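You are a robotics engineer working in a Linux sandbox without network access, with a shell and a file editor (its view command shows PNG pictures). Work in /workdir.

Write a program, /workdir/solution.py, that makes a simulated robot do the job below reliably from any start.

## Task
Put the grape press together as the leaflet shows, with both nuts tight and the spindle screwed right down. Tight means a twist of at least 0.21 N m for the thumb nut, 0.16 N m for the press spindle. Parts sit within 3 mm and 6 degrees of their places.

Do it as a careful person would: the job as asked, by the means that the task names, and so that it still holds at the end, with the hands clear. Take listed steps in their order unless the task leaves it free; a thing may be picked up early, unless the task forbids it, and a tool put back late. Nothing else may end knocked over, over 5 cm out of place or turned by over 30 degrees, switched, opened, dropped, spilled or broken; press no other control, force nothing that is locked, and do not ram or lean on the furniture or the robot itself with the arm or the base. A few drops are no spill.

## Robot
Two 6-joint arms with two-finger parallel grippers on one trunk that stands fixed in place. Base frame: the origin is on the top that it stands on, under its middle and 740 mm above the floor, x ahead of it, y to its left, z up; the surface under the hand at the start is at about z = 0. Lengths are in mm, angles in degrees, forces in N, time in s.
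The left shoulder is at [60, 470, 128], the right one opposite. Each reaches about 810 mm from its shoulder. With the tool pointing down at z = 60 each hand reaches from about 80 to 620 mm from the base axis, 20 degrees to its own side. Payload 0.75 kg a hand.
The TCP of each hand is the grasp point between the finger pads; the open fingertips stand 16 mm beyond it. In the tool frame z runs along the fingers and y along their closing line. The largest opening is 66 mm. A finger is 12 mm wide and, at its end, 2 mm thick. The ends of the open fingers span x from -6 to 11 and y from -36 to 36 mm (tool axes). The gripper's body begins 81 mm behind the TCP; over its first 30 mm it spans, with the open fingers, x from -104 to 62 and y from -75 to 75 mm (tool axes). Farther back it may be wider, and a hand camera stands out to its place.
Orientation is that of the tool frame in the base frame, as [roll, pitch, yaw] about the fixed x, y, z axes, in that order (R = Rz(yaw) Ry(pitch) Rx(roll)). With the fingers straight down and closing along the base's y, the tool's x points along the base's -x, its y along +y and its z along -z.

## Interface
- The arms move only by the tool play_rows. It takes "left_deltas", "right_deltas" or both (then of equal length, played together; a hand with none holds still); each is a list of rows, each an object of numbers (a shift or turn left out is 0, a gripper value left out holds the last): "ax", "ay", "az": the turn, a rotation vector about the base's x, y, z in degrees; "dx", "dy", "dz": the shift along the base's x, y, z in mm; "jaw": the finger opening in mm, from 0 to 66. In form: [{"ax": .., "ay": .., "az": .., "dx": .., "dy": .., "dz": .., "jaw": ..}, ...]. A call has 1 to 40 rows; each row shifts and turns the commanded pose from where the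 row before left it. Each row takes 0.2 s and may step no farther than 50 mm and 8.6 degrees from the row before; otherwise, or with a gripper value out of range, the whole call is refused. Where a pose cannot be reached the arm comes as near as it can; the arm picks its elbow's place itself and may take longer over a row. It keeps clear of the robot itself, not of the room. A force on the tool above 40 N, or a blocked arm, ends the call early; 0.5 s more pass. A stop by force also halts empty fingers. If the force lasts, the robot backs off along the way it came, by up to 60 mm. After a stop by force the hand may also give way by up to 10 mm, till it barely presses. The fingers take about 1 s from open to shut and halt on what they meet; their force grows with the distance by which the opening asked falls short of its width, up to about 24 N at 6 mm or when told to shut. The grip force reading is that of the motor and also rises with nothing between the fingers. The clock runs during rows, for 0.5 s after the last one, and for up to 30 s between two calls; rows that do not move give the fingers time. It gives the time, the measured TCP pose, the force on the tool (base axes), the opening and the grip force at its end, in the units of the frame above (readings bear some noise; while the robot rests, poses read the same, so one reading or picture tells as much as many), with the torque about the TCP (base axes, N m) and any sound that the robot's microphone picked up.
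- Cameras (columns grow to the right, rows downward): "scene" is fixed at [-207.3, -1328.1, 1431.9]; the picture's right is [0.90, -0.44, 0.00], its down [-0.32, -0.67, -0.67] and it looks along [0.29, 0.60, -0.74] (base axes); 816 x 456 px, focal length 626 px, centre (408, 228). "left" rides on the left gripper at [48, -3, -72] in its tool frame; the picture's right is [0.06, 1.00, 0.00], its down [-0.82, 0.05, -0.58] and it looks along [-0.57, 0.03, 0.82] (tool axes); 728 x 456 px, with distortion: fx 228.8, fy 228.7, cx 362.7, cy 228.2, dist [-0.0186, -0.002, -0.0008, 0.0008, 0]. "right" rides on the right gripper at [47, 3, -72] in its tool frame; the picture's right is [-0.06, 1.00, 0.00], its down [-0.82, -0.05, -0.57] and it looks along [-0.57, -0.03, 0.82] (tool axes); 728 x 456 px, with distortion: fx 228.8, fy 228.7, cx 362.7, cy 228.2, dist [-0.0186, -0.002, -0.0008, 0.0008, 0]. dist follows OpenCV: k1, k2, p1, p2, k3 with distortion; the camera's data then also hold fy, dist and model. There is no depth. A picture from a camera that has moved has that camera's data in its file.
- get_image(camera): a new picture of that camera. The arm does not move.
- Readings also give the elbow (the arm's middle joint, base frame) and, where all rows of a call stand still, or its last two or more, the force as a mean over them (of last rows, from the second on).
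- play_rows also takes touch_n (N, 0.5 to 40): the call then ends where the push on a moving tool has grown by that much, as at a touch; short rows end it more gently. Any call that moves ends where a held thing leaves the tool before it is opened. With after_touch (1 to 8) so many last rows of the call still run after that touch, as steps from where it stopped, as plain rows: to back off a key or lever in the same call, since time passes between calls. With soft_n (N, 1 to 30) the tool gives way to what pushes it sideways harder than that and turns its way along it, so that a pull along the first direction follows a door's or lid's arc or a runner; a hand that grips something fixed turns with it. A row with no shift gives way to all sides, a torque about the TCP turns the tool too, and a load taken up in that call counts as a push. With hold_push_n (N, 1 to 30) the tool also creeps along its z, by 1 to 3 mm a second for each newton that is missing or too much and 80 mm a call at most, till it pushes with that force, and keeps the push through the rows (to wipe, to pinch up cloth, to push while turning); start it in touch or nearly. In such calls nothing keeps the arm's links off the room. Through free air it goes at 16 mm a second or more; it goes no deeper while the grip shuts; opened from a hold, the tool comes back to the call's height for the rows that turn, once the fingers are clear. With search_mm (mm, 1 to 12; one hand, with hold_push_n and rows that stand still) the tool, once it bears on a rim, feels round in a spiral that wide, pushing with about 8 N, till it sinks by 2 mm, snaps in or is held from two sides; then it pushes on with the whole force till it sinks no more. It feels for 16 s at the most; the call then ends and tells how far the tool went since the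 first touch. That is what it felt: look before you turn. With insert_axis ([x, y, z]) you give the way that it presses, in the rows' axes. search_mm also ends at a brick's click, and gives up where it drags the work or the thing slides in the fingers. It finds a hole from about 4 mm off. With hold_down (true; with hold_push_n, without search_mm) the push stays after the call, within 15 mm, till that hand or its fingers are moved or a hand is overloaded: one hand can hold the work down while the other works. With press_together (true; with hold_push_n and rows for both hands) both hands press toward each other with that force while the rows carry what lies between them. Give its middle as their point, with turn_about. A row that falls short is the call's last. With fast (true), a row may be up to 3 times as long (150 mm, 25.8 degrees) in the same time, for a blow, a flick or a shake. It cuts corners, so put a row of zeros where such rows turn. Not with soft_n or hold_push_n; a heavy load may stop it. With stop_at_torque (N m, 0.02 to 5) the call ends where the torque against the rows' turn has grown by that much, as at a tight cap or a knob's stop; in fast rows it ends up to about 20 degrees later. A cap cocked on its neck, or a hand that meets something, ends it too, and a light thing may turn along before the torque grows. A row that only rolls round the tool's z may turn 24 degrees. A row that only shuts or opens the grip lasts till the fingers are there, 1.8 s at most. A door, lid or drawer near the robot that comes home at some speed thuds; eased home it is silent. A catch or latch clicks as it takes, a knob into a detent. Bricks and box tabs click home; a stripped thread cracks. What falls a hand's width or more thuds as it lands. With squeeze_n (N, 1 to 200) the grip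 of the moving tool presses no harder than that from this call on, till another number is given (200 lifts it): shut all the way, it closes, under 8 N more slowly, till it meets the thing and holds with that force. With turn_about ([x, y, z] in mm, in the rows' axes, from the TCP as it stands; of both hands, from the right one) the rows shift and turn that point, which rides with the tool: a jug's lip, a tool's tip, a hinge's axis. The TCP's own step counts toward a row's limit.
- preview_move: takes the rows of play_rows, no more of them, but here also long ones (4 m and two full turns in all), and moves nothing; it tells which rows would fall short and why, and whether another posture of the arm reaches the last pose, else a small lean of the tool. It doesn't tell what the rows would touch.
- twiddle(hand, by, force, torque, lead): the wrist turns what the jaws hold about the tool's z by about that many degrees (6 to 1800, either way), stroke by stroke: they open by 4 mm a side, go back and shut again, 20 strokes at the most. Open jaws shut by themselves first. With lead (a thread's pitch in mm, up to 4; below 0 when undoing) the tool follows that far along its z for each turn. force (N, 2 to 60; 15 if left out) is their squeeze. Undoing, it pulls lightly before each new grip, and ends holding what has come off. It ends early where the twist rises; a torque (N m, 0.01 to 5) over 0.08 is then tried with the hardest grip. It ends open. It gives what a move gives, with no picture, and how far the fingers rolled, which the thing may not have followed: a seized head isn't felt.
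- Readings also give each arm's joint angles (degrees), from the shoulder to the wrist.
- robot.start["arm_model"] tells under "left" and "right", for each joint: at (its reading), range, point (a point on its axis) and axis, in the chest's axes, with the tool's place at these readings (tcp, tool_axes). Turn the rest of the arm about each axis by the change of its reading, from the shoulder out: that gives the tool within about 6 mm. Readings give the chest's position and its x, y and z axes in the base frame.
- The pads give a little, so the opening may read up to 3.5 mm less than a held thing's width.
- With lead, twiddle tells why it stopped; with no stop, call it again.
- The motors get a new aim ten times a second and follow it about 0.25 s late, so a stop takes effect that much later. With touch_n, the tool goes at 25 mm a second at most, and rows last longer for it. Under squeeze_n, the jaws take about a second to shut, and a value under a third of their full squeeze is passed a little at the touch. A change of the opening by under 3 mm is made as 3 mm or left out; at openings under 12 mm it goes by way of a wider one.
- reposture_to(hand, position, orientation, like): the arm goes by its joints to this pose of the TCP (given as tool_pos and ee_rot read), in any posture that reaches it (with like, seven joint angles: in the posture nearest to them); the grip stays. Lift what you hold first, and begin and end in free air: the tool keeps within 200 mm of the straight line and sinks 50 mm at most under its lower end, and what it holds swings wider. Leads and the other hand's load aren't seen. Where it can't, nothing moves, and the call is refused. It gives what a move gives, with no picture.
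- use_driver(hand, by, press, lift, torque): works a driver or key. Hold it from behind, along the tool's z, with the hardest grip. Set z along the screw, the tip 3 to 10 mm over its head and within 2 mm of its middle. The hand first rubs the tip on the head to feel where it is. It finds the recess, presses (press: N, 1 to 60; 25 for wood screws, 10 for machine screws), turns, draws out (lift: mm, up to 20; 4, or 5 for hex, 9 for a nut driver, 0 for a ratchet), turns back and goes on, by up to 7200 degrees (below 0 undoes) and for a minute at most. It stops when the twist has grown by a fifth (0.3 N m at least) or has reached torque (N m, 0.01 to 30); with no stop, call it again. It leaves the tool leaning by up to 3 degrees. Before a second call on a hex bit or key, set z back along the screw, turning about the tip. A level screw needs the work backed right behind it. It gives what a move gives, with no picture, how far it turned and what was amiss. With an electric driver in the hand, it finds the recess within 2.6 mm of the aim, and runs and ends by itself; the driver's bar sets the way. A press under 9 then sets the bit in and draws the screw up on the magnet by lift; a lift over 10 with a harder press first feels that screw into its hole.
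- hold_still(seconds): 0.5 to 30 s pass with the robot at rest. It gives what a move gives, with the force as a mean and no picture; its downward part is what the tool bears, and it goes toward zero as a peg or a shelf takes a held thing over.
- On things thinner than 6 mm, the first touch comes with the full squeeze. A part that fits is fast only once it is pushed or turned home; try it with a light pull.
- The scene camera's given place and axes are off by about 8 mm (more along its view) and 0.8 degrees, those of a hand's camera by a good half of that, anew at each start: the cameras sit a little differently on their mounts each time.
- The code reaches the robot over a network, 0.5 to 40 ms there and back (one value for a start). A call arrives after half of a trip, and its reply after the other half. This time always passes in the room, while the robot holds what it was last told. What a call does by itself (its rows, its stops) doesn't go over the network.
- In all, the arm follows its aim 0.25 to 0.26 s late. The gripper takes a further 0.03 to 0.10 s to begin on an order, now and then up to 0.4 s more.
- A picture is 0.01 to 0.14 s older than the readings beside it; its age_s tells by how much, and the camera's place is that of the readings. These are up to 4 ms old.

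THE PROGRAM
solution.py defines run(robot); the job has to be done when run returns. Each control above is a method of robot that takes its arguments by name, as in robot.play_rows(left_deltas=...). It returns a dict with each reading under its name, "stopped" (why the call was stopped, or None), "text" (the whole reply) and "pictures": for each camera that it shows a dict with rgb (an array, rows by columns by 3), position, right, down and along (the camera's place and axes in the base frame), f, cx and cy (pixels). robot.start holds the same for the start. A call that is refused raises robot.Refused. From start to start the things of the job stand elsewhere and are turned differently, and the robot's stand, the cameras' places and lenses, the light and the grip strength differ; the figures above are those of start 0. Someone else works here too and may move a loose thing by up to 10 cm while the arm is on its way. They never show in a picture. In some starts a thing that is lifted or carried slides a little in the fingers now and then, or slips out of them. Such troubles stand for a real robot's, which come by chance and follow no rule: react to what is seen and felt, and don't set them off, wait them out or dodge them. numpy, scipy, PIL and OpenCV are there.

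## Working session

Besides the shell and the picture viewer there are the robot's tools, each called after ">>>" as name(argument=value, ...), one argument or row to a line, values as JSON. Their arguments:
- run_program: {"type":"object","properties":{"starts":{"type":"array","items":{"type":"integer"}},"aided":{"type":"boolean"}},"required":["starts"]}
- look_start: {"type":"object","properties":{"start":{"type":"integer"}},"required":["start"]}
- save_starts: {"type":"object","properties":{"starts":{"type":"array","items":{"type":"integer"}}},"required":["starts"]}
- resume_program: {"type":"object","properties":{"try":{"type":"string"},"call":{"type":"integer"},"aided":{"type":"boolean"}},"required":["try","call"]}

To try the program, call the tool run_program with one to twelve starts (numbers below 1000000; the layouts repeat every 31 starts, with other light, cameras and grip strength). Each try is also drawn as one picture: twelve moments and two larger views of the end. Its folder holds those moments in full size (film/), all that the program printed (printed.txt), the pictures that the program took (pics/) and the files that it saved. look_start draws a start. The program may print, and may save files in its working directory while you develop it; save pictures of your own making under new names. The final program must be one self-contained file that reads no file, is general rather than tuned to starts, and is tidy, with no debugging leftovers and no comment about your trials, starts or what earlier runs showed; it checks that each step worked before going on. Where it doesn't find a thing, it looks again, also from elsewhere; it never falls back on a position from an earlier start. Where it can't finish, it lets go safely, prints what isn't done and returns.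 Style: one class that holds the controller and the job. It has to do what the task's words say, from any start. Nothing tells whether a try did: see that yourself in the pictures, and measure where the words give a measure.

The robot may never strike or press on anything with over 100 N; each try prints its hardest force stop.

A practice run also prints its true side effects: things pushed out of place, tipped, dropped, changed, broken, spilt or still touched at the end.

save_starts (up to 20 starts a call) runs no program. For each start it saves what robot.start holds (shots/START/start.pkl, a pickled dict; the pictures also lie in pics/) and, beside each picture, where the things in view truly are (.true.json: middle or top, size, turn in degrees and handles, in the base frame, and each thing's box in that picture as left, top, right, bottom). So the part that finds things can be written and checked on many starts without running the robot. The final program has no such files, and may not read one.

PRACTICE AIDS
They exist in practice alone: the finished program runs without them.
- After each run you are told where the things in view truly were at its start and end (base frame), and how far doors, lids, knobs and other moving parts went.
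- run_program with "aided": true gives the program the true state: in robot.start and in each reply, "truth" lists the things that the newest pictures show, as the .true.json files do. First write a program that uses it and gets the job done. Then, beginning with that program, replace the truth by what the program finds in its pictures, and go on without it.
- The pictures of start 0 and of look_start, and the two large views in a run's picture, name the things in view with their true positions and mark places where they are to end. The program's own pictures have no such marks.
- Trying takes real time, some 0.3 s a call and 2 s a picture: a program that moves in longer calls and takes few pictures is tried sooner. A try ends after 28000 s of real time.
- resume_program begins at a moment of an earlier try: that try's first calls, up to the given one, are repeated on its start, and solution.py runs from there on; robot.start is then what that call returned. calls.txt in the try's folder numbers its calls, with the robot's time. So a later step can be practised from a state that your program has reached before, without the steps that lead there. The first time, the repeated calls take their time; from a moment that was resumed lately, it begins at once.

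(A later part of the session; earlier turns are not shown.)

```bash
cd /workdir/src; cat f_move.py e_hand.py
```

```text
class Assembler:
    """Drives both arms, keeps track of the things on the table and does the job."""

    def __init__(self, robot):
        self.robot, self.random = robot, np.random.default_rng(1)
        self.things, self.pan, self.wanted, self.wall = [], None, list(STOCK), 590
        self.unknown = [box((100, 800), (-700, 700), (0, 195)), box((640, 900), (-450, 450), (0, 270))]   # yet to be seen
        self.arms = {side: Record(side=side, outward=np.sign(pose[1, 3]), calibration=np.zeros(21), lead=LEAD.copy(),
                                  aim=None, sure=False, held=None, grip=None, parked=False, watching=False, shots=[])
                     for side, pose in SHOULDER.items()}
        self.sense(robot.start)
        for arm in self.arms.values():
            picture = robot.start["pictures"][arm.side]
            camera = frame(picture["position"])
            camera[:3, :3] = Rotation.from_matrix(np.c_[picture["right"], picture["down"], picture["along"]]).as_matrix()
            arm.mount = inverse(links(arm.side, arm.joints)[2]) @ camera

    # ------------------------------------------------------------ moving

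    def sense(self, reply):
        for side, arm in self.arms.items():
            reading = frame(reply[f"{side}_tool_pos"])
            reading[:3, :3] = Rotation.from_euler("xyz", reply[f"{side}_ee_rot"], degrees=True).as_matrix()
            arm.joints, arm.gap, arm.torque = solve(side, reading), reply[f"{side}_finger_gap"], reply[f"{side}_ft_torque"]
        return reply

    def tool(self, arm, joints=None):
        return true_links(arm.side, arm.joints if joints is None else joints, arm.calibration)[2]

    def posture(self, arm, tool, give=0.0, point=PAD):
        """The joints that put the tool at this pose, or None. To reach it, it may lean by give about its point."""
        spot = carry(tool, point)
        outward = shift(*spot) @ about(2, heading(spot - SHOULDER[arm.side][:3, 3]))
        for lean in np.linspace(0, give, int(np.ceil(give / 2)) + 1):
            joints = solve(arm.side, shift(*-arm.calibration[12:15]) @ outward @ about(1, -lean) @ inverse(outward) @ tool)
            joints -= joint_errors(joints, arm.calibration)
            if joint_room(arm.side, joints) >= 0:
                return joints
        return None

    def reaching(self, arm, tool, give=0.0, point=PAD):
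        if (joints := self.posture(arm, tool, give, point)) is None:
            raise Setback("a place is out of reach")
        return joints

    def other(self, arm):
        return self.arms["left" if arm.side == "right" else "right"]

    def laden(self, arm):
        return arm.held is not None and arm.held.name not in ("stave", "thumb nut")

    def leads(self, arm, joints):
        return arm.lead + (LEAD_PER_MM + self.laden(arm) * LOAD_PER_MM) * apart(links(arm.side, joints)[2], SHOULDER[arm.side])

    def idle_aim(self, arm, joints):
        """The aim that leaves the arm at rest at these joints."""
        return np.clip(joints + self.leads(arm, joints).mean(0), JOINT_LOW[arm.side] - 0.5, JOINT_HIGH[arm.side] + 0.5)

    def take_aim(self, arm):
        """Makes the commanded pose known again, by commanding the one that the arm is in. For free air only."""
        aim = self.idle_aim(arm, arm.joints)
        pose = links(arm.side, aim)[2]
        try:
            self.sense(self.robot.reposture_to(hand=arm.side, position=pose[:3, 3].tolist(), orientation=Rotation.from_matrix(
                pose[:3, :3]).as_euler("xyz", degrees=True).tolist()))
        except self.robot.Refused:
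            arm.aim = aim if arm.aim is None else arm.aim
        else:
            arm.aim, arm.sure = aim, True

    def send(self, arm, aims, jaw=None, **options):
        """Commands the jaw if it is given, then the joints to these aims, one a row; tells whether the rows ran to their end."""
        rows, command = [] if jaw is None else [{"jaw": float(jaw)}], links(arm.side, arm.aim)[2]
        for aim in aims:
            more, command = rows_between(command, links(arm.side, aim)[2])
            rows += more
        arm.aim = solve(arm.side, command)
        for first in range(0, len(rows), 40):
            reply = self.sense(self.robot.play_rows(**{f"{arm.side}_deltas": rows[first:first + 40]}, **options))
            if reply["stopped"] or "out of reach" in reply["text"]:
                arm.aim, arm.sure = arm.joints.copy(), False
                return False
        return True

    def play(self, arm, path, learn=False, rest=False, **options):
        """Takes the joints along a path. Each joint's aim leads it by its friction and by its sag.

        With learn the leads are bettered by how far the joints fall short; with rest the arm is kept from creeping on."""
        resting, aims, way = arm.joints.copy(), [arm.aim], np.zeros(6)
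        for joints in path:
            go, (back, on) = np.abs(joints - resting) > SMALLEST_TURN, self.leads(arm, joints)
            way[go], resting[go] = np.sign(joints - resting)[go], joints[go]
            aims.append(np.where(go, joints + np.where(way > 0, on, back), aims[-1]))
        ran = self.send(arm, aims[1:] + rest * [aims[-1], aims[-1], self.idle_aim(arm, resting)], **options)
        if ran and learn:
            lesson = np.array([way < 0, way > 0]) * np.clip(resting - arm.joints, -1, 1)
            arm.lead = LEAD + np.clip(0.9 * (arm.lead - LEAD) + 0.45 * lesson, -1.5, 1.5)
        return ran

    def relax(self, arm):
        """Stops pressing on what the hand touches."""
        self.send(arm, [self.idle_aim(arm, arm.joints)])

    def paced(self, arm, start, goal, step):
        """The shares of a way, one for each row, at so many mm a row, with a gentle start and end."""
        tools = links(arm.side, np.linspace(start, goal, 9))[2]
        moves = twist(inverse(tools[:-1]) @ tools[1:])
        count = int(np.ceil(max(length(moves[:, :3]).sum() / step, length(moves[:, 3:]).sum() / 7, 1)))
        if count < 3:
            return np.linspace(0, 1, count + 1)[1:]
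        return np.r_[np.linspace(0.5 / count, 1 - 0.5 / count, count), 1 - 0.12 / count, 1]

    def glide(self, arm, goal, step=12.0, rest=False):
        """Moves the tool in a straight line to these joints."""
        ends = links(arm.side, [arm.joints, goal])[2]
        return self.play(arm, [solve(arm.side, between(*ends, share)) for share in self.paced(arm, arm.joints, goal, step)], rest=rest)

    def spare_wrist(self, arm, joints, point, slack):
        """The joints, but with wrist joints left alone that are within slack, since they move in jerks.

        The first three joints make up for it at the tool's point."""
        spared = np.where((np.abs(joints - arm.joints) < slack) & (np.arange(6) > 2), arm.joints, joints)
        for _ in range(3):
            spots = carry(self.tool(arm, spared + 0.01 * np.eye(4, 6, -1)), point)
            spared[:3] += np.linalg.solve((spots[1:] - spots[0]).T / 0.01, carry(self.tool(arm, joints), point) - spots[0])
        return spared if joint_room(arm.side, spared) > -0.6 else joints

    def settle(self, arm, joints, tolerance=1.5, point=PAD):
        for _ in range(4):
            goal = self.spare_wrist(arm, joints, point, 1.0)
            if (goal[3:] == arm.joints[3:]).all() and length(
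                    carry(self.tool(arm, goal), point) - carry(self.tool(arm), point)) < tolerance:
                break
            self.play(arm, [goal], learn=True)

    def set_jaw(self, arm, opening, **options):
        if abs(opening - arm.gap) > 2:
            self.sense(self.robot.play_rows(**{f"{arm.side}_deltas": [{"jaw": float(opening)}]}, **options))

    # ------------------------------------------------------------ keeping clear

    def solids(self, without=()):
        things = [thing for thing in self.things if not thing.lost or thing.name in ("pan", "rack")]
        return [solid for thing in things if all(thing is not other for other in without) for solid in placed(thing.pose, thing.shape.solids)]

    def obstacles(self, arm, without=()):
        """All but the table that the arm has to keep clear of."""
        return self.solids([*without, arm.held]) + ROBOT + self.unknown + [box((-400, 1200), (self.wall, 1000), (0, 1200))]

    def other_arm(self, arm):
        other = self.other(arm)
        elbow, _, tool = true_links(other.side, other.joints, other.calibration)
        return [box((-40, 340), (-40, 40), (-40, 40), elbow)] + placed(tool, hand_solids(other.gap))

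    def clearance(self, arm, joints, solids):
        elbow, _, tool = true_links(arm.side, joints, arm.calibration)
        balls = hand_balls(round(arm.gap))
        if arm.held:
            balls = np.vstack([balls, skin(placed(arm.grip, arm.held.shape.solids))])
        return np.minimum(room(tool, balls, solids), room(elbow, FOREARM_BALLS, solids))

    def route(self, arm, goal):
        """Postures through which the arm gets to these joints with room to spare, or None."""
        solids, start = self.obstacles(arm) + self.other_arm(arm), arm.joints
        ends = self.tool(arm, np.array([start, goal]))[:, :3, 3]
        spare = self.clearance(arm, np.array([start, goal]), solids) - 1.5
        checked = {}

        def free(a, b, margin):
            if (key := (a.tobytes(), b.tobytes(), margin)) not in checked:
                path = np.linspace(a, b, len(self.paced(arm, a, b, 14)) * 3 // 2 + 2)
                away = length(self.tool(arm, path)[:, None, :3, 3] - ends)
                needed = np.minimum((spare + margin / 120 * away).min(1), margin)
                checked[key] = all((self.clearance(arm, path[k::4], solids) >= needed[k::4]).all() for k in (2, 0, 1, 3)
                                   if k < len(path))
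            return checked[key]

        def raised(joints, angle):
            return np.clip(joints + angle * np.array([0, -1, 0, 0, 0.5, 0]), JOINT_LOW[arm.side], JOINT_HIGH[arm.side])

        def ways_up(joints):
            yield []
            for angle in (6, 12, 20, 30, 42):
                yield [raised(joints, angle)]
                if (above := self.posture(arm, shift(z=7 * angle) @ self.tool(arm, joints), 2 * angle)) is not None:
                    yield [above]

        ways = sorted(product(enumerate(ways_up(start)), enumerate(ways_up(goal))), key=lambda way: way[0][0] + way[1][0])
        plain = [up + down for (_, up), (_, down) in ways]
        odd = [[raised(joints + self.random.normal(size=6) * (6, 6, 12, 0, 10, 15), self.random.uniform(0, 35))
                for joints in (start, goal)] for _ in range(150)]
        for detours, margin in product((plain, odd), (24, 12)):
            for vias in detours:
                stops = [start, *vias, goal]
                legs = list(zip(stops, stops[1:]))
                if all(free(a, b, margin) for a, b in legs[::2] + legs[1::2]):
                    return stops
        return None

    def travel(self, arm, goal):
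        """Goes through free air to these joints, after the other arm has made way.

        A stretched arm that starts fast reads a force that stops it, so it goes slowly with a load and after a stop."""
        if not (self.other(arm).parked or self.other(arm).watching or arm.watching):
            self.park(self.other(arm))
        slowest = 0.25 if self.laden(arm) or not arm.sure else 1
        if not arm.sure:
            self.take_aim(arm)
        stops = self.route(arm, goal)
        if stops is None:
            raise Setback("no free way for the arm")
        arm.parked = False
        path = [a + share * (b - a) for a, b in zip(stops, stops[1:])
                for share in self.paced(arm, a, b, 32 * np.clip((a[2] - 15) / 50, slowest, 1))]
        if not self.play(arm, path, learn=True):
            raise Setback("the arm was stopped on its way")

    def park(self, arm):
        arm.parked = True
        try:
            self.travel(arm, self.posture(arm, shift(290, 420 * arm.outward, 300) @ pointing(-15 * arm.outward)))
        except Setback:
            arm.parked = False
            raise
        arm.parked = True


# ---------------------------------------------------------------- the hand and its grasps
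# Balls are rows of a centre and a radius.

PAD, TIPS = np.array([3.5, 0, 10]), np.array([2.5, 0, 16])   # the middle of the pads and of their ends, in the tool frame
CAMERA, WIDE = np.array([48, 0, -72]), 66.0
FINGER_SECTIONS = np.array([(-70, -22, 22, 9, 28), (-45, -30, 28, 6, 25), (-20, -15, 17, 3, 16), (0, -7, 12.5, 1, 8),
                            (16, -2, 9.5, 0, 2.2)])   # at each z: from x, to x, from y, to y
BODY = np.array([(x, y, -92, 13) for x in (-17, 17) for y in range(-68, 69, 17)]
                + [(x, y, -104, 21) for x in (-50, -72, -94) for y in (-12, 12)]
                + [(52, 0, -86, 17), (62, 0, -108, 24), (-45, 0, -135, 32), (0, 0, -135, 45), (0, 0, -190, 42)], float)
FOREARM_BALLS = np.array([(x, 0, 0, 36) for x in range(0, 300, 40)], float)
ROBOT = [drum(52, (0, 900))] + [drum(radius, (0, top), shift(60, side * 470))
                                for side in (-1, 1) for radius, top in ((118, 45), (92, 120), (82, 165))]


@cache
def hand_balls(gap):
    """The hand, with a margin that grows toward the wrist."""
    balls = []
    for z in (16, 10, 3, -5, -14, -24, -35, -46, -58, -70):
        x0, x1, y0, y1 = (np.interp(z, FINGER_SECTIONS[:, 0], column) for column in FINGER_SECTIONS.T[1:])
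        balls += [(x, side * (gap / 2 + y), z, 0)
                  for x, y, side in product(np.linspace(x0, x1, 2 + int((x1 - x0) / 14)), (y0, y1), (-1, 1))]
    balls = np.vstack([balls, BODY])
    balls[:, 3] += np.clip(-0.05 * balls[:, 2], 0, 5)
    return balls


def hand_solids(gap):
    return [box((-115, 75), (-82, 82), (-190, -75))] + [
        box((x0, x1), (-gap / 2 - y, gap / 2 + y), z) for x0, x1, y, z in ((-30, 28, 28, (-75, -20)), (-15, 17, 16, (-20, 0)),
                                                                          (-7, 13, 8, (0, 16)))]


def skin(solids):
    """Balls of no radius along the solids' outer lines."""
    balls = []
    for pose, (x, y, z), bore in solids:
        edges = [circle(x, height)[::2] for height in np.linspace(-z, z, 2 + int(z / 7))] if bore is not None else [
            rectangle(x, y, -z)[::2], rectangle(x, y, z)[::2], uprights(x, y, (-z, z))[::4]]
        balls.append(carry(pose, np.vstack(edges)[:, :3]))
    return np.pad(np.vstack(balls), ((0, 0), (0, 1)))


def room(poses, balls, solids, table=True):
    """For each pose, how far the balls that ride on it are from the solids and from the table."""
    points = carry(poses, balls[:, :3])
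    nearest = gaps(points.reshape(-1, 3), solids).reshape(points.shape[:-1])
    return ((np.minimum(nearest, points[..., 2]) if table else nearest) - balls[:, 3]).min(-1)


def fits_in(own, pose, others):
    """Whether a shape can be at this pose among the other solids, given how roughly they are known."""
    return bool(room(pose, skin(own.solids), [*others, *ROBOT], table=False) > -9)


def grasp(point, width, yaw=0, lean=0, roll=0, cost=0.0):
    """The pads' middle at a point of a part, with the hand leaning about the closing line and rolled across it."""
    return Record(pose=shift(*point) @ pointing(yaw, lean) @ about(0, roll) @ shift(*-PAD), width=width, lean=lean,
                  cost=cost + abs(lean) / 20 + (lean < 0) * 0.3)


def leaning(x, y, tips, width, leans, yaw=0, cost=0.0):
    """Grasps whose fingertips reach down to the height tips."""
    return [grasp((x, y, tips + 6 * (np.cos(np.radians(lean)) + np.sin(np.radians(abs(lean))))), width, yaw, lean, cost=cost)
            for lean in leans]


LEANS = (0, 10, 20, 30, 42, -12, -24, -36, -46)
MAKESHIFT = 7   # the cost of a grasp that holds a part too loosely to fit it, and only serves to move it out of a corner
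# At a lean of about -28 the hand's camera looks along a stave and cannot see it tip.
STAVE.grasps = (leaning(0, 0, 71, 12, (*LEANS[:6], -17, -42)) + leaning(0, 0, 78, 12, (0, 10), cost=1.5)
                + leaning(0, 0, 71, 12, (-24, -34), cost=2.5) + leaning(0, 0, 68, 12, (48, 60, -48, -60), cost=1.0)
                + leaning(0, 0, 73, 28, (*LEANS[:6], -19, -36), 90, cost=1.0) + leaning(0, 0, 73, 28, (-27,), 90, cost=3.5)
                + leaning(0, -4, 68, 28, (48, 60), 90, cost=1.0) + leaning(0, 4, 68, 28, (-48, -60), 90, cost=1.0))
DRAIN.grasps = leaning(0, 0, 16, 17, LEANS)
PLATE.grasps = leaning(0, 0, 60, 34, LEANS)
HOOP.grasps = leaning(0, 74.6, 9.5, 19, LEANS) + leaning(0, -74.6, 9.5, 19, LEANS)
BEAM.grasps = leaning(0, 0, 4, 32, (*LEANS, 25, 36))
BEAM.grasps += [hold for yaw in (30, 60, 120, 150) for hold in leaning(0, 0, 20, 28, LEANS[:4], yaw, MAKESHIFT)]
NUT.grasps = leaning(0, 0, 4, 30, LEANS) + leaning(0, 0, 4, 30, (3, 6), cost=3)
# The spindle is taken by its bar. The grasps on its shank serve to move it out of a corner.
SPINDLE.grasps = [grasp((0, -26, BAR_HEIGHT), 9, yaw, lean, side * roll, cost=(yaw < 0) * 0.7)
                  for yaw, lean, roll, side in product((90, -90), (0, 20, -20), (52, 66, 90, 115, 128), (-1, 1))
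                  if lean <= 0 or roll <= 90]
SPINDLE.grasps += [grasp((0, 0, 38), 11.5, 0, side * lean, roll)
                   for (lean, roll), side in product([*product((90, 112), (0, -20, 20, -38, 38)), (130, -25), (130, 25), (142, 0)], (-1, 1))]
# Threads: the heights at which a part begins to screw and is down; the fingertips' height on it, with its slack; the width at
# which it is turned; how far the fingers open and lift between strokes; and the twist in N m at which it is tight.
NUT.thread = Record(start=176, seat=NUT_SEAT, pitch=1.25, turns=6, grip=6.8, slack=1.8, width=30, opening=40, lift=0, tight=0.21)
SPINDLE.thread = Record(start=139.5, seat=SPINDLE_SEAT, pitch=2.0, turns=7, grip=65, slack=4, width=26, opening=45, lift=24, tight=0.16)


def camera_on(target, distance, turn):
    """The tool pose with this turn from which the camera sees the target well above the fingers."""
    return shift(*(target - carry(turn, CAMERA + distance * np.array([-0.12, 0, 1])))) @ turn


def symmetries(own):
    """The turns that leave a shape as it was."""
    turns = [about(2, turn) for turn in range(0, 360, own.period or 15)]
    return turns + [turn @ shift(z=90) @ about(0, 180) for turn in turns if own is STAVE]


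def target(base, seat, depth):
    """A place for a part: its seat on a base (None: the table) and how deep it enters there."""
    return Record(base=base, seat=seat, depth=depth)


def seat_of(place):
    return place.seat if place.base is None else place.base.pose @ place.seat


# Views of the pan for the calibration: swing, lean and roll of the hand, and the camera's distance.
PAN_VIEWS = ((0, 15, 0, 330), (-40, 25, 60, 330), (0, 15, 120, 310), (0, 35, 0, 360), (40, 25, -60, 330), (0, 15, -120, 310),
             (0, 0, -20, 290), (60, 25, 0, 340), (-60, 25, 20, 340), (0, 10, 75, 300), (0, 10, -75, 300), (0, 25, 0, 420))


Setback = RuntimeError   # a step went wrong; it may be tried again
MOST_TRIES = 12   # in a row that bring no progress


def rest_of(own):
    """The pose in which a shape is put down on the table."""
    return SPINDLE_REST if own is SPINDLE else np.eye(4)


def looks_of(own):
    """The ways in which a loose shape may lie on the table."""
    return LYING_STAVES if own is STAVE else [LYING_SPINDLE] if own is SPINDLE else [own]


STOCK = (("right", "rack", RACK), ("left", "rack", RACK), ("left", "hoop", HOOP), ("left", "beam", BEAM),
         ("left", "thumb nut", NUT), ("left", "thumb nut", NUT), ("right", "pressing plate", PLATE),
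         ("right", "block", BLOCK), ("right", "spindle", SPINDLE), ("right", "drain board", DRAIN))
```

```bash
cd /workdir/dev; cat lg; ./lg 044_start2 . 200 | tail -60; cat ../src/x_dev.py
```

```text
#!/bin/bash
# lg run [from-regex] : condensed log
f=$(ls -d /workdir/runs/$1* | head -1)/log.txt
sed -n "/${2:-.}/,\$p" $f | grep -v "^    fit\|'oak stave'\|grape press pan\|^  File\|^    [ ~^a-z]*(.*)$\|~~" | sed "s/lead \[.*//; s/'name': //; s/'centre': //; s/'foot_top_z': //; s/\.0\([],]\)/\1/g" | cut -c1-${3:-170}
730   wind -112>116 True twist 0.10 tips [115.7   0.2 179.4] F [-3.8, 4.5, -0.6] T [0.21, -0.04, 0.09] g 26.8
732   wind -112>116 True twist 0.12 tips [115.7   0.4 180.7] F [-2.8, 4.2, 0.5] T [0.14, -0.03, 0.11] g 26.8
734   gauge [115.   -0.  172.3] change [ 0.9 -0.1 -0.5  0.3]
736   wind -112>116 True twist 0.09 tips [120.3  -5.6 177.3] F [-5.1, 5.2, 3.5] T [0.32, -0.1, 0.07] g 26.8
738   wind -112>116 True twist 0.08 tips [117.2  -4.5 177.5] F [-1.7, -1.1, 4.8] T [0.33, -0.01, 0.06] g 26.8
740   gauge [115.   -0.  170.8] change [ 3.2 -2.8  0.3 -0.8]
742   wind -112>116 True twist 0.08 tips [117.1  -2.2 177.2] F [-1.3, -2.6, 6.3] T [0.36, 0, 0.06] g 27.1
744 play_rows stopped in row 34 (left hand): the torque grew by the amount asked; the commanded pose is  | stopped in row 34 (left hand): the torque grew by the amount asked; the commanded pose is now
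744   wind -112>73 False twist -0.27 tips [114.9  -1.5 178.1] F [-0.3, 3.4, 0.1] T [-0.31, -0.16, -0.25] g 26.8
747   gauge [115.   -0.  167.8] change [ 1.8 -0.5 -0.5 -1.9]
752   wind -9>-7 True twist 0.32 tips [114.5   2.  174.6] F [-2.9, 7.9, -3.6] T [-0.14, -0.14, 0.34] g 28.6
753   wind -7>-4 True twist 0.38 tips [114.6   2.  174.7] F [-3.8, 7.3, -3.8] T [-0.1, -0.17, 0.4] g 28.6
== thumb nut call 756 t=1394 cpu=215
757 pick spindle right at [  93.9 -173.4   12.6] w 9 tilt 155 cost 5.1 to [277.4  32.6 140.3]
758 reposture_to  | 
770   height 22.7 of 27.0 off [-0.6  0.3] F [-0.1, -0.3, -9.5] gap 9.2
771   height 37.8 of 27.0 off [1.3 4.1] F [0.7, -0.4, -7] gap 9.2
771   gap 9.2
773   sight True grip change [ 0.  0.  0. -0. -0.  0.] on base [ -2.5   2.2 194.4   0.9  -1.9 150.3] tilt 1.1
775   sight True grip change [-0.  0.  0.  0. -0. -0.] on base [ -2.5   0.5 181.9   0.8  -0.9 149.9] tilt 0.8
779   line_up 4 calls; miss [0.2 0.6 1.1] ang [ 0.5 -0.9  0.4] 
780   height 30.8 of 38.5 off [1.  0.7] F [0.7, 1.6, 0.5] gap 9.2
781   height 0.3 of 38.5 off [0.8 5. ] F [0, 3.2, 1] gap 9.2
!! Setback: the spindle does not sit in its place.
798 RECOVER
== trouble call 798 t=1480 cpu=241
== recovered call 806 t=1499 cpu=258
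!! Setback: no grasp takes the spindle to its place.
806 RECOVER
== trouble call 806 t=1499 cpu=261
== recovered call 807 t=1499 cpu=261
!! Setback: no grasp takes the spindle to its place.
807 RECOVER
== trouble call 807 t=1499 cpu=263
== recovered call 808 t=1499 cpu=263
!! Setback: no grasp takes the spindle to its place.
808 RECOVER
== trouble call 808 t=1499 cpu=265
== recovered call 809 t=1499 cpu=266
!! Setback: no grasp takes the spindle to its place.
809 RECOVER
== trouble call 809 t=1499 cpu=268
== recovered call 810 t=1499 cpu=268
!! Setback: no grasp takes the spindle to its place.
810 RECOVER
== trouble call 810 t=1499 cpu=271
== recovered call 811 t=1499 cpu=271
!! Setback: no grasp takes the spindle to its place.
811 RECOVER
== trouble call 811 t=1499 cpu=273
== recovered call 812 t=1499 cpu=273
!! Setback: no grasp takes the spindle to its place.
Traceback (most recent call last):
RuntimeError: a step was tried too often

!! FAILED 812 RuntimeError('a step was tried too often')
== end call 812 t=1499 cpu=276


# ======== development harness
import pickle, time, traceback, sys, base64, zlib, io, os
np.set_printoptions(linewidth=200, suppress=True, precision=1)
LOG = open('log.txt', 'w')
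def say(*a): print(*a, file=LOG, flush=True)
TRACE = open('trace.txt', 'w')
class Rec:
    def __init__(s, r, n=0): s.r = r; s.start = r.start; s.Refused = r.Refused; s.n = n; s.last = r.start; s.truth = {}
    def __getattr__(s, n):
        def f(**k):
            s.n += 1
            try: o = getattr(s.r, n)(**k)
            except s.r.Refused as e: say(s.n, n, 'REFUSED', e); raise
            if n != 'get_image':
                s.last = o; h = k.get('hand') or ('left' if 'left_deltas' in k else 'right'); rows = k.get(h + '_deltas', [])
                print(s.n, n[:5], h[0], len(rows), 'd', np.array([sum(r.get(a, 0) for r in rows) for a in ('dx', 'dy', 'dz', 'ax', 'ay', 'az')]), 'p', np.array(o[h + '_tool_pos']), 'q', np.delete(o[h + '_joint angles'], 2), 'F', o[h + '_force'], 'T', o[h + '_ft_torque'], 'g', o[h + '_finger_gap'], o[h + '_finger_force'], 'STOP' * bool(o.get('stopped')), file=TRACE, flush=True)
                notes = [l for l in o['text'].split('\n') if not l.startswith(('left_', 'right_', 'time', 'chest', 'truth'))]
                if o.get('stopped') or n != 'play_rows' or any(w in o['text'] for w in ('reach', 'sound', 'hear')): say(s.n, n, (o.get('stopped') or '')[:90], '|', ' '.join(x for x in notes if 'joints allow' not in x)[:300])
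            else: s.truth = o.get('truth')
            return o
        return f
SHAPES = {k: v for k, v in globals().items() if isinstance(v, Record) and hasattr(v, 'solids')}
class Pk(pickle.Pickler):
    def persistent_id(s, o): return next((k for k, v in SHAPES.items() if v is o), None)
class Up(pickle.Unpickler):
    def persistent_load(s, k): return SHAPES[k]
_best_fit = best_fit; FITS = []; CUR = Record(n=0)
def best_fit(view, own, guess, spread, tries, *a, **k):
    r = _best_fit(view, own, guess, spread, tries, *a, **k)
    name = next((k for k, v in SHAPES.items() if v is own), 'group')
    if r.pose is not None:
        FITS.append((view.n, own.edges[::1] if name == 'group' else None, name, view.pose, r.pose, r.match, guess))
        if CUR.n: say('    fit', view.n, name, f'{r.match:.2f}/{r.share:.2f}', 'd', twist(inverse(guess) @ r.pose), 'at', r.pose[:3, 3])
    elif CUR.n: say('    fit', view.n, name, 'none')
    return r
class Dev(Assembler):
    def snap(s, arm):
        shot = super().snap(arm); shot.n = s.robot.n; p = shot.picture
        cv2.imwrite(f'v{shot.n}.png', p['rgb'][..., ::-1]); META[shot.n] = dict(pic={k: v for k, v in p.items() if k != 'rgb'}, side=arm.side, joints=shot.joints, gap=shot.gap, truth=s.robot.truth, grip=arm.grip if arm.held else None)
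        return shot
    def view(s, shot):
        v = super().view(shot); v.n = shot.n
        if shot.n in META: META[shot.n].update(camera=v.pose, tool=s.tool(shot.arm, shot.joints))
        return v
    def send(s, arm, aims, **k):
        q0, a0 = arm.joints.copy(), arm.aim.copy(); ok = super().send(arm, aims, **k); r = s.robot.last
        JOINTS.append(dict(n=s.robot.n, side=arm.side, q0=q0, a0=a0, aims=np.array(aims), a=arm.aim.copy(), q=arm.joints.copy(), ok=ok, held=arm.held and arm.held.name, F=r[arm.side + '_force'], T=r[arm.side + '_ft_torque'], opt=k)); return ok
    def mark(s, tag):
        for a in s.arms.values(): a.shots = []
        pickle.dump((META, FITS), open('meta.pkl', 'wb'))
        b = io.BytesIO(); Pk(b).dump({k: v for k, v in vars(s).items() if k != 'robot'}); open(f'state{s.robot.n}.pkl', 'wb').write(b.getvalue())
        say(f'== {tag} call {s.robot.n} t={s.robot.last.get("time", 0):.0f} cpu={time.process_time():.0f}')
    def pick(s, p):
        say(s.robot.n, 'pick', p.thing.name, p.arm.side, 'at', p.thing.pose[:3, 3], 'w', p.width, 'tilt', round(180 - tilt(p.thing.pose @ p.hold)), 'cost', round(p.cost, 1), 'to', seat_of(p.place)[:3, 3])
        super().pick(p); say(s.robot.n, '  gap', p.arm.gap)
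    def sight(s, arm, base):
        r = super().sight(arm, base); t = arm.held
        say(s.robot.n, '  sight', r, 'grip change', twist(shift(*-PAD) @ arm.grip @ inverse(arm.first_grip) @ shift(*PAD)), 'on base', twist(inverse(base.pose) @ t.pose) if base else '', 'tilt', round(tilt(t.pose), 1)); s.truths(t.name.split()[-1], 'pan'); return r
    def truths(s, *names):
        for o in s.robot.truth or []:
            if any(n in o['name'] for n in names): say('      truth', {k: v for k, v in o.items() if k not in ('box', 'size')})
    def line_up(s, arm, j):
        n = s.robot.n; g = super().line_up(arm, j); d = arm.joints.copy(); d[1] = g[1]
        say(s.robot.n, '  line_up', s.robot.n - n, 'calls; miss', (s.tool(arm, d) @ arm.grip - s.tool(arm, g) @ arm.grip)[:3, 3], 'ang', twist(s.tool(arm) @ inverse(s.tool(arm, j)))[3:], 'lead', (arm.lead - LEAD).ravel()); return g
    def height_over(s, arm, p):
        h = super().height_over(arm, p); say(s.robot.n, f'  height {h:.1f} of {p.depth} off', (s.tool(arm) @ arm.grip - seat_of(p))[:2, 3], 'F', s.robot.last[arm.side + '_force'], 'gap', arm.gap, 'q', arm.joints[[0, 4, 5]]); return h
    def recover(s):
        say(s.robot.n, 'RECOVER'); s.mark('trouble'); s.scene()
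        super().recover(); s.mark('recovered')
    def scene(s, *names):
        if s.robot.start.get('truth') is not None:
            cv2.imwrite(f'scene{s.robot.n + 1}.png', s.robot.get_image(camera='scene')['pictures']['scene']['rgb'][..., ::-1]); s.truths(*names)
    def where(s, arm, tag=''):
        r = s.robot.last; P = inverse(s.pan.pose) @ s.tool(arm) @ arm.grip
        say(s.robot.n, tag, 'at', P[:3, 3], 'tilt', round(tilt(P), 1), 'roll', round(arm.joints[5], 1), 'F', r[arm.side + '_force'], 'T', r[arm.side + '_ft_torque'], 'g', arm.gap, r[arm.side + '_finger_force'], 'sound' if 'sound' in r['text'] else '')
    def wind(s, arm, thing, *a, **k):
        q = arm.joints[5]; ran = super().wind(arm, thing, *a, **k); r = s.robot.last; P = inverse(s.pan.pose) @ s.tool(arm) @ shift(z=16)
        say(s.robot.n, f'  wind {q:.0f}>{arm.joints[5]:.0f} {ran} twist {s.wrist_twist(arm):.2f} tips', P[:3, 3], 'F', r[arm.side + '_force'], 'T', r[arm.side + '_ft_torque'], 'g', arm.gap); return ran
    def gauge(s, arm, thing):
        p = thing.pose; super().gauge(arm, thing); say(s.robot.n, '  gauge', (inverse(s.pan.pose) @ thing.pose)[:3, 3], 'change', twist(inverse(p) @ thing.pose)[[0, 1, 2, 5]])
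    def stir(s, arm, p, goal):
        say(s.robot.n, '  rub', 'up' if goal > p.depth else 'down'); r = super().stir(arm, p, goal); say(s.robot.n, '  rubbed', r); return r
    def stance(s, thing):
        r = super().stance(thing); say(s.robot.n, 'stance', r[0].side, r[2]); return r
    def screw_down(s, t):
        s.mark('on ' + t.name); super().screw_down(t); s.mark(t.name); s.scene('pan')
    def finish(s, p, *a):
        super().finish(p, *a); s.mark(p.thing.name)
META = {}; JOINTS = []
_print = print
def print(*a, **k):
    if 'file' not in k: say('!!', *a)
    _print(*a, **k)
def run(robot):
    d = Dev.__new__(Dev) if STATE else Dev(Rec(robot, RESUME))
    try:
        if STATE:
            vars(d).update(Up(io.BytesIO(zlib.decompress(base64.b64decode(STATE)))).load()); d.robot = Rec(robot, RESUME); CUR.n = 1; vars(d).setdefault('wall', max(590, d.pan.pose[1, 3] + 675))
            for a in d.arms.values(): a.lead = LEAD.copy(); vars(a).setdefault('watching', False); vars(a).setdefault('shots', [])
            for t in d.things: vars(t).setdefault('lost', False); vars(t).setdefault('tried', [])
            if 'left_tool_pos' in robot.start: d.sense(robot.start)
        script(d)
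    except Exception as e:
        say(traceback.format_exc()); print('FAILED', d.robot.n, repr(e))
    finally:
        pickle.dump((META, FITS), open('meta.pkl', 'wb')); pickle.dump(JOINTS, open('joints.pkl', 'wb')); d.mark('end')
```

```bash
cd /workdir/src; cat g_look.py; cat c_parts.py
```

```text
    # ------------------------------------------------------------ seeing

    def snap(self, arm):
        picture = self.robot.get_image(camera=arm.side)["pictures"][arm.side]
        return Record(arm=arm, picture=picture, joints=arm.joints, gap=arm.gap)

    def view(self, shot):
        arm, tool = shot.arm, self.tool(shot.arm, shot.joints)
        return make_view(shot.picture, tool @ arm.mount @ frame(arm.calibration[15:18], arm.calibration[18:]), tool, shot.gap)

    def vantage(self, arm, target, distance, swing=0, lean=0, roll=0):
        """Joints from which the camera sees the target, as near to the asked side, lean and roll as can be."""
        facing = heading(np.subtract(target[:2], SHOULDER[arm.side][:2, 3])) + swing
        solids = self.obstacles(arm)
        trials = product((0, 10, -10, 20, -20, 32, -32, 44), (0, 45, -45, 90, -90), (0, 40, 80, 130))
        for more, turn, back in sorted(trials, key=lambda trial: np.abs(trial) @ (1, 0.2, 0.3)):
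            joints = self.posture(arm, camera_on(target, distance + back, pointing(facing + turn, lean + more) @ about(2, roll)))
            if joints is not None and self.clearance(arm, joints, solids) > 25:
                return joints
        raise Setback("no place to look from")

    def look_at(self, arm, target, distance, **stance):
        self.travel(arm, self.vantage(arm, np.array(target, float), distance, **stance))
        if not arm.held:
            self.set_jaw(arm, WIDE)
        return self.snap(arm)

    def survey(self, arm, y):
        """Pictures of a strip of the table on this arm's side."""
        shots = []
        for x in (90, 260, 430, 590):
            with suppress(Setback):
                swing = -heading((x - 60, arm.outward * (y - 470)))
                shots.append(self.look_at(arm, (x, arm.outward * y, 0), 400, swing=swing, lean=(x - 260) / 20))
        return shots

    def see_fingers(self, shots):
        """The best sighting of the fingertips in one arm's pictures, or None. Its camera may be far off along its view."""
        best, seen = Record(match=0.5), None
        for shot, along in product(shots, (0, 5, -5, 10, -10, 15, -15, 20, -20, 26, -26)):
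            view = self.view(shot)
            view.free[:] = True
            guess = shift(*along * view.pose[:3, 2]) @ self.tool(shot.arm, shot.joints)
            result = best_fit(view, finger_shape(shot.gap), guess, (6, 6, 6, 0.3, 0.3, 0.3), 25, enough=0.9)
            if result.match > best.match:
                best, seen = result, (shot.arm.side, None, *sighting(view, result))
            if best.match > 0.9:
                break
        return seen

    def calibrate(self):
        """Works out how the arms and their cameras are truly bent, from the fingertips and from views of the pan."""
        mounts, pan = {side: arm.mount for side, arm in self.arms.items()}, None
        sightings = [seen for arm in self.arms.values() if (seen := self.see_fingers(arm.shots))]

        def update():
            nonlocal pan
            calibrations, pan = calibrated(mounts, sightings)
            for side, arm in self.arms.items():
                arm.calibration = calibrations[side]

        def learn(shot, known):
            view = self.view(shot)
            guesses = [pan] if known else likely_places(view, PAN, 3 if pan is None else 1)
            if pan is not None:
                guesses = [shift(*guess[:3, 3]) @ level(shift(*-pan[:3, 3]) @ pan) for guess in guesses]
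            result = max((best_fit(view, PAN, guess, LOOSE, 20) for guess in guesses), key=merit, default=NO_FIT)
            if result.match < 0.55 or result.share < 0.45:
                return False
            sightings.append((shot.arm.side, shot.joints, *sighting(view, result)))
            update()
            return True

        of_fingers, useful = len(sightings), []
        for arm in self.arms.values():
            good = []
            for swing, lean, roll, distance in PAN_VIEWS:
                with suppress(Setback):
                    middle = (340, -30) if pan is None else pan[:2, 3]
                    shot = self.look_at(arm, (*middle, RING_TOP), distance, swing=swing, lean=lean, roll=roll)
                    good += [shot] * learn(shot, len(good) > 2)
                if len(good) == 8:
                    break
            if len(good) < 4:
                raise Setback("the pan was not found")
            useful += good
        if turn := right_way_round(map(self.view, useful), pan):
            pan = pan @ about(2, turn)
            sightings[of_fingers:] = [(shot.arm.side, shot.joints, *sighting(view, best_fit(view, PAN, pan, LOOSE, 6)))
                                      for shot in useful for view in [self.view(shot)]]
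            update()
        self.pan = self.add("pan", PAN, pan)

    def add(self, name, own, pose, base=None):
        self.things.append(Record(name=name, shape=own, pose=pose, base=base, firm=base is not None, rest=np.eye(4),
                                  lost=False, tried=[]))
        return self.things[-1]

    def relocate(self, thing, pose):
        """Moves a thing in the mind, with all that stands on it."""
        change = pose @ inverse(thing.pose)
        for member in self.things:
            if member is thing or member.base is thing:
                member.pose = change @ member.pose

    def whole(self, thing):
        """A thing with all that is firm on it: these things, and their shape as it stands on the table."""
        members = [member for member in self.things if member is thing or member.base is thing and member.firm]
        return members, joined([(member.shape, thing.rest @ inverse(thing.pose) @ member.pose) for member in members])

    def behold(self, view, thing, doubt=3.0, tries=4, others=()):
        """Fits a thing that stands on the table, with all that is firm on it; gives the fit, or None if it is not seen."""
        (members, own), ground = self.whole(thing), self.grounded(thing) @ inverse(thing.rest)
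        tipping = 5.0 if thing.shape is SPINDLE or ground[2, 3] > 1 else max(0.7, doubt / 8)
        result = best_fit(view, own, ground, (doubt, doubt, max(2.5, doubt / 2), tipping, tipping, doubt / 2), tries,
                          self.solids(members) + list(others))
        enough = 0.43 if thing.shape is SPINDLE else 0.52   # steel and fitted parts show little edge
        if thing is self.pan and result.share > 0.25:
            enough = 0.36 if len(members) > 14 else 0.43
        if result.match < enough or result.share < (0.05 if thing is self.pan else 0.12):
            return None
        result.pose = result.pose @ thing.rest
        return result

    def observe(self, view, thing, doubt=3.0, tries=4):
        if result := self.behold(view, thing, doubt, tries):
            self.relocate(thing, result.pose)
        return result

    def stand_by(self, arm, place):
        """Has the other hand's camera watch the held thing over its place, from the side and from a new one each time."""
        watcher, spot = self.other(arm), carry(seat_of(place), (0, 0, place.depth))
        middle = spot + (carry(place.base.pose, (0, 0, 70)) - spot) / 3
        facing, hand = heading(spot - SHOULDER[watcher.side][:3, 3]), self.other_arm(watcher)
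        solids, around = self.obstacles(watcher) + hand, spot + 30 * np.array(list(product((-1, 1), repeat=3)))
        part = carry(shift(z=place.depth + 9) @ seat_of(place), self.random.choice(arm.held.shape.edges[:, :3], 20))
        stances = []
        for swing, lean, distance in product(range(-75, 76, 15), (35, 45, 55, 65), (250, 290, 330)):
            tool = camera_on(middle, distance, pointing(facing + swing, lean))
            joints = self.posture(watcher, tool)
            if joints is not None and self.clearance(watcher, joints, solids) > 29:
                eye = carry(tool, CAMERA)
                blind = 2 * hidden(eye, around, hand).mean() + hidden(eye, part, hand + self.solids([arm.held])).mean()
                blind += 0.25 * (1 - abs(tool[:2, 0] @ self.tool(arm)[:2, 1]) / length(tool[:2, 0]))
                blind += 0.5 * (watcher.watching and apart(tool, self.tool(watcher)) < 90)
                stances.append((50 * blind + abs(swing) / 6 + abs(lean - 55) / 3 + distance / 8, joints))
        watcher.watching = True
        for _, joints in sorted(stances, key=lambda stance: stance[0])[:4]:
            with suppress(Setback):
                return self.travel(watcher, joints)
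        watcher.watching = False

    def candidates(self, shots, own, others, tries=3):
        results = [best_fit(view, own, guess, (15, 15, 3, 1, 1, 10), tries, others, enough=0.72 if tries < 10 else 0.9)
                   for view in map(self.view, shots) for guess in likely_places(view, own, 3, others)]
        chosen = []
        for result in sorted(results, key=merit, reverse=True):
            if merit(result) > 0.25 and all(apart(result.pose, other.pose) > 20 for other in chosen):
                chosen.append(result)
        return chosen

    def nearest_arm(self, pose):
        return self.arms["left" if pose[1, 3] > 0 else "right"]

    def surveys(self, arm):
        """Sets of pictures of the whole table, strip by strip, from this arm's side on."""
        for side, y in product((arm, self.other(arm)), (330, 140, 520)):
            yield self.survey(side, y)

    def confirm(self, own, guess, others):
        """Looks closely at a shape that seems to be on the table; gives its pose if it is there."""
        distance = 240 + 0.6 * np.ptp(own.edges[:, :3], axis=0).max()
        for swing in (0, self.random.choice((-70, 70))):
            with suppress(Setback):
                view = self.view(self.look_at(self.nearest_arm(guess), carry(guess, (0, 0, own.patch[1])), distance, swing=swing))
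                guesses = [guess] + [place for place in likely_places(view, own, 3, others) if apart(place, guess) < 60]
                result = max((best_fit(view, own, place, (10, 10, 3, 2, 2, 10), 5, others) for place in guesses), key=merit)
                enough = 0.5 if own.patch is RACK.patch else 0.6
                if own is LYING_SPINDLE:   # steel shows little edge
                    enough = 0.38 if len(guesses) > 1 else 0.52
                if merit(result) < enough - 0.12 or abs(result.pose[2, 3]) > 9 or not fits_in(own, result.pose, others):
                    break
                if merit(result) > enough:
                    return result.pose
        return None

    def find(self, arm, looks, outlooks, without=()):
        """Finds one of these shapes on the table, by sets of pictures and most likely on this arm's side; gives it and its pose."""
        others = self.solids(without)
        for shots in outlooks:
            found = [(merit(result) + 0.1 * (self.nearest_arm(result.pose) is arm), own, result.pose)
                     for own in looks for result in self.candidates(shots, own, others)]
            for _, own, guess in sorted(found, key=lambda item: -item[0])[:3]:
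                if (pose := self.confirm(own, guess, others)) is not None:
                    return own, pose
        return None, None

    def find_stray(self, thing, shots):
        """Finds a thing that fell and does not lie flat on the table; gives its shape and its pose."""
        views, near = list(map(self.view, shots)), [other for other in self.things if not other.lost and apart(other.pose, thing.pose) < 330]
        for view in views:
            for other in (other for other in near if other.base is None):
                self.observe(view, other)
            view.distances = edge_distances(view, joined([(other.shape, other.pose) for other in near or [self.pan]]))
        found, others = [], self.solids()
        holes = self.vacant(thing, self.slots() + self.pockets()) if thing.shape is STAVE else []
        guesses = [seat for seat in map(seat_of, holes) if apart(seat, thing.pose) < 50]
        edges = np.vstack([visible_edges(thing.shape, 200 * np.array(eye)) for eye in product((-1, 1), repeat=3)])
        poses = fallen(thing.shape, thing.pose, others, self.random)
        for guess in guesses + climb(views, self.random.choice(edges, 50), poses, self.random):
            results = sorted((best_fit(view, thing.shape, guess, (3, 3, 3, 4, 4, 4), 5, others) for view in views), key=merit)
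            if results[-1] is not NO_FIT and self.vacant(thing, [target(None, results[-1].pose, 0)], -4):
                found.append((sum(map(merit, results[-2:])), results[-1].pose))
        score, pose = max(found, key=lambda item: item[0], default=(0, None))
        return (thing.shape, pose) if score > 1.0 else (None, None)


# ---------------------------------------------------------------- the parts
# Each part's origin is the middle of its underside, as it stands in the press.

FLOOR, RING_TOP, POST_TOP, STUD_TOP, POCKET_RADIUS, POST_RADIUS = 24.0, 38.0, 156.0, 188.0, 70.45, 115.0
PLATE_SEAT, HOOP_SEAT, BEAM_SEAT, NUT_SEAT, SPINDLE_SEAT = 40.5, 100.0, 150.0, 168.0, 127.0
FLAT = (-20, 20)


def pan_shape():
    tangent = np.tan(np.radians(15))
    pocket = np.vstack([line((57.8, -57.8 * tangent, RING_TOP), (57.8, 57.8 * tangent, RING_TOP), 6),
                        line((82.15, -82.15 * tangent, RING_TOP), (82.15, 82.15 * tangent, RING_TOP), 8),
                        moved(shift(POCKET_RADIUS), rectangle(6.4, 14.3, RING_TOP))[::2]])
    rim = np.vstack([circle(95.3, RING_TOP), circle(100.4, RING_TOP)])
    edges = [moved(about(2, 30 * k), pocket) for k in range(12)]
    edges.append(rim[(np.abs(rim[:, 1]) > 18) & ((np.abs(rim[:, 0]) > 20) | (rim[:, 1] > 0))])
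    solids = [drum(83.6, (0, RING_TOP), bore=58.3), drum(100.5, (0, RING_TOP), bore=95.3), drum(100, (0, FLOOR)),
              box((-17.4, 17.4), (-121, -100), (10, RING_TOP))]
    posts = []
    for side in (-1, 1):
        post = shift(side * POST_RADIUS)
        edges += [line((side * 17.4, -101, RING_TOP), (side * 17.4, -121, RING_TOP)),
                  moved(post, rectangle(16, 15.7, RING_TOP - 1.8))]
        solids.append(box((-16, 16), (-15.6, 15.6), (0, RING_TOP - 1.9), post))
        posts += [drum(7.5, (RING_TOP, POST_TOP), post), drum(4, (POST_TOP, STUD_TOP), post)]
    patch = [drum(101, FLAT), box((-131, 131), (-15, 15), FLAT), box((-17, 17), (-121, 0), FLAT)]
    return shape(solids + posts, edges, posts, period=360, patch=("red", RING_TOP, patch))


def turned_shape(steps, tint, bore=None):
    """A stack of drums, each given by its radius and the height of its top."""
    tops = [0] + [top for _, top in steps]
    drums = [drum(radius, (tops[k], top)) for k, (radius, top) in enumerate(steps)]
    edges = [circle(radius, z) for k, (radius, top) in enumerate(steps) for z in (tops[k], top)]
    edges += [circle(bore, tops[-1])] if bore else []
    return shape(drums, edges, drums, patch=(tint, max(steps)[1], [drum(max(steps)[0], FLAT)]))


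def brick_shape(x, y, height, period, tint, more=()):
    return shape([box((-x, x), (-y, y), (0, height))],
                 [rectangle(x, y, height), rectangle(x, y, 0), uprights(x, y, (0, height)), *more],
                 period=period, patch=(tint, height, [box((-x, x), (-y, y), FLAT)]))


def beam_shape():
    beam = brick_shape(131.8, 15.8, 18, 180, "red", [circle(14, 28), circle(6.2, 28)]
                       + [circle(4.5, 18, side * POST_RADIUS) for side in (-1, 1)]
                       + [line((-70, y, z), (70, y, z)) for y, z in product((-15.8, 15.8), (0, 18))])
    beam.drums = [drum(14, (18, 28))]
    beam.solids += beam.drums
    return beam


def stud_shape():
    """A stud with the beam's end round it, in the pan's frame."""
    stud, faces = drum(4, (NUT_SEAT, STUD_TOP - 1), shift(POST_RADIUS)), (BEAM_SEAT, NUT_SEAT)
    edges = [line((85, y, z), (131.3, y, z), 2) for y, z in product((-15.3, 15.3), faces)]
    edges += [line((131.3, -15.3, z), (131.3, 15.3, z), 2) for z in faces] + 2 * [circle(3, STUD_TOP, POST_RADIUS)]
    return shape([box((0, 131.3), (-15.3, 15.3), faces), stud], edges, 2 * [stud])


def spindle_shape():
    bar = shift(z=BAR_HEIGHT) @ about(0, 90)
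    drums = [drum(4.7, (1, 21)), drum(5.7, (23, 51)), drum(13.2, (51, 79.5)), drum(4.35, (-41, 41), bar)]
    knobs = [drum(5, (side * 43, side * 53), bar) for side in (-1, 1)]
    return shape(drums + knobs, 2 * [circle(13.2, 51), circle(13.2, 79.5), circle(3.4, 0)], drums,
                 2 * [((0, side * 48, BAR_HEIGHT), 8) for side in (-1, 1)], 180)


def at_rest(own, rest, period, patch):
    """A shape as it lies on the table; rest is its pose there."""
    lying = joined([(own, rest)])
    lying.period, lying.patch, lying.rest = period, patch, rest
    return lying


BAR_HEIGHT = 70.0
PAN, BEAM, STUD, SPINDLE = pan_shape(), beam_shape(), stud_shape(), spindle_shape()
DRAIN = turned_shape([(56.5, 12), (8.4, 33.3)], "warm")
PLATE = turned_shape([(62.5, 12), (16.9, 82), (12, 85)], "warm")
NUT = turned_shape([(8, 4), (15, 14)], "warm", 4.1)
HOOP = shape([drum(84, (0, 18), bore=80), drum(84, (14, 18), bore=65.2)], [circle(84, 18), circle(65.2, 18), circle(84, 0)],
             period=30, patch=("dark", 18, [drum(84, FLAT, bore=65)]))
STAVE = shape([box((-14, 14), (-6, 6), (2.3, 87.7)), box((-12.55, 12.55), (-4.55, 4.55), (0, 90))],
              [rectangle(12.55, 4.55, 90), rectangle(14, 6, 87.7), rectangle(14, 6, 2.3), uprights(14, 6, (2.3, 87.7))],
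              period=180)
RACK = brick_shape(72, 45, 25.5, 180, "warm")
SLOTS = [shift(x, y, 6) for x, y in product((-46, 0, 46), (-27, 27))]
POCKETS = [about(2, 30 * k) @ shift(POCKET_RADIUS, 0, FLOOR) @ about(2, 90) for k in range(12)]
FULL_RACK = at_rest(joined([(RACK, np.eye(4))] + [(STAVE, slot) for slot in SLOTS]), np.eye(4), 180, RACK.patch)
BLOCK = brick_shape(29.7, 29.7, 59.5, 90, "warm", [circle(7.2, 59.5)])
SPINDLE_REST = shift(z=13.2) @ about(1, 90) @ shift(z=-BAR_HEIGHT)
LYING_SPINDLE = at_rest(SPINDLE, SPINDLE_REST, 360, ("dark", 13, [drum(7.5, FLAT, shift(0, y)) for y in (-48, 48)]))
LYING_STAVES = [at_rest(STAVE, shift(z=z) @ about(2, yaw) @ about(axis, 90) @ shift(z=-45), 180,
                        ("warm", 2 * z, [box((-45, 45), (-y, y), FLAT)])) for axis, yaw, y, z in ((0, 90, 14, 6), (1, 0, 6, 14))]
SHEET = shift(z=1) @ about(1, -60) @ shift(150.5)
LEAFLET = shape([box((-150, 150), (-211, 211), (-20, 0), SHEET)], [moved(SHEET, rectangle(150.5, 211.5, 0))], period=50,
                patch=("pale", 12, [box((7, 40), (-211, 211), FLAT)]))


def finger_shape(gap):
    """The outlines of the fingertips, in the tool frame."""
    outlines = (((-0.4, 0, 16), (9.1, 0, 16)), ((9.1, 2.3, 16), (14.6, 12, -9.1)), ((-0.4, 0, 16), (-17.2, 4.8, -28.5)))
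    return shape([], [line(*(np.add(ends, (0, gap / 2 - 0.1, 0)) * (1, side, 1)), 1.5)
                      for ends in outlines for side in (-1, 1)])
```

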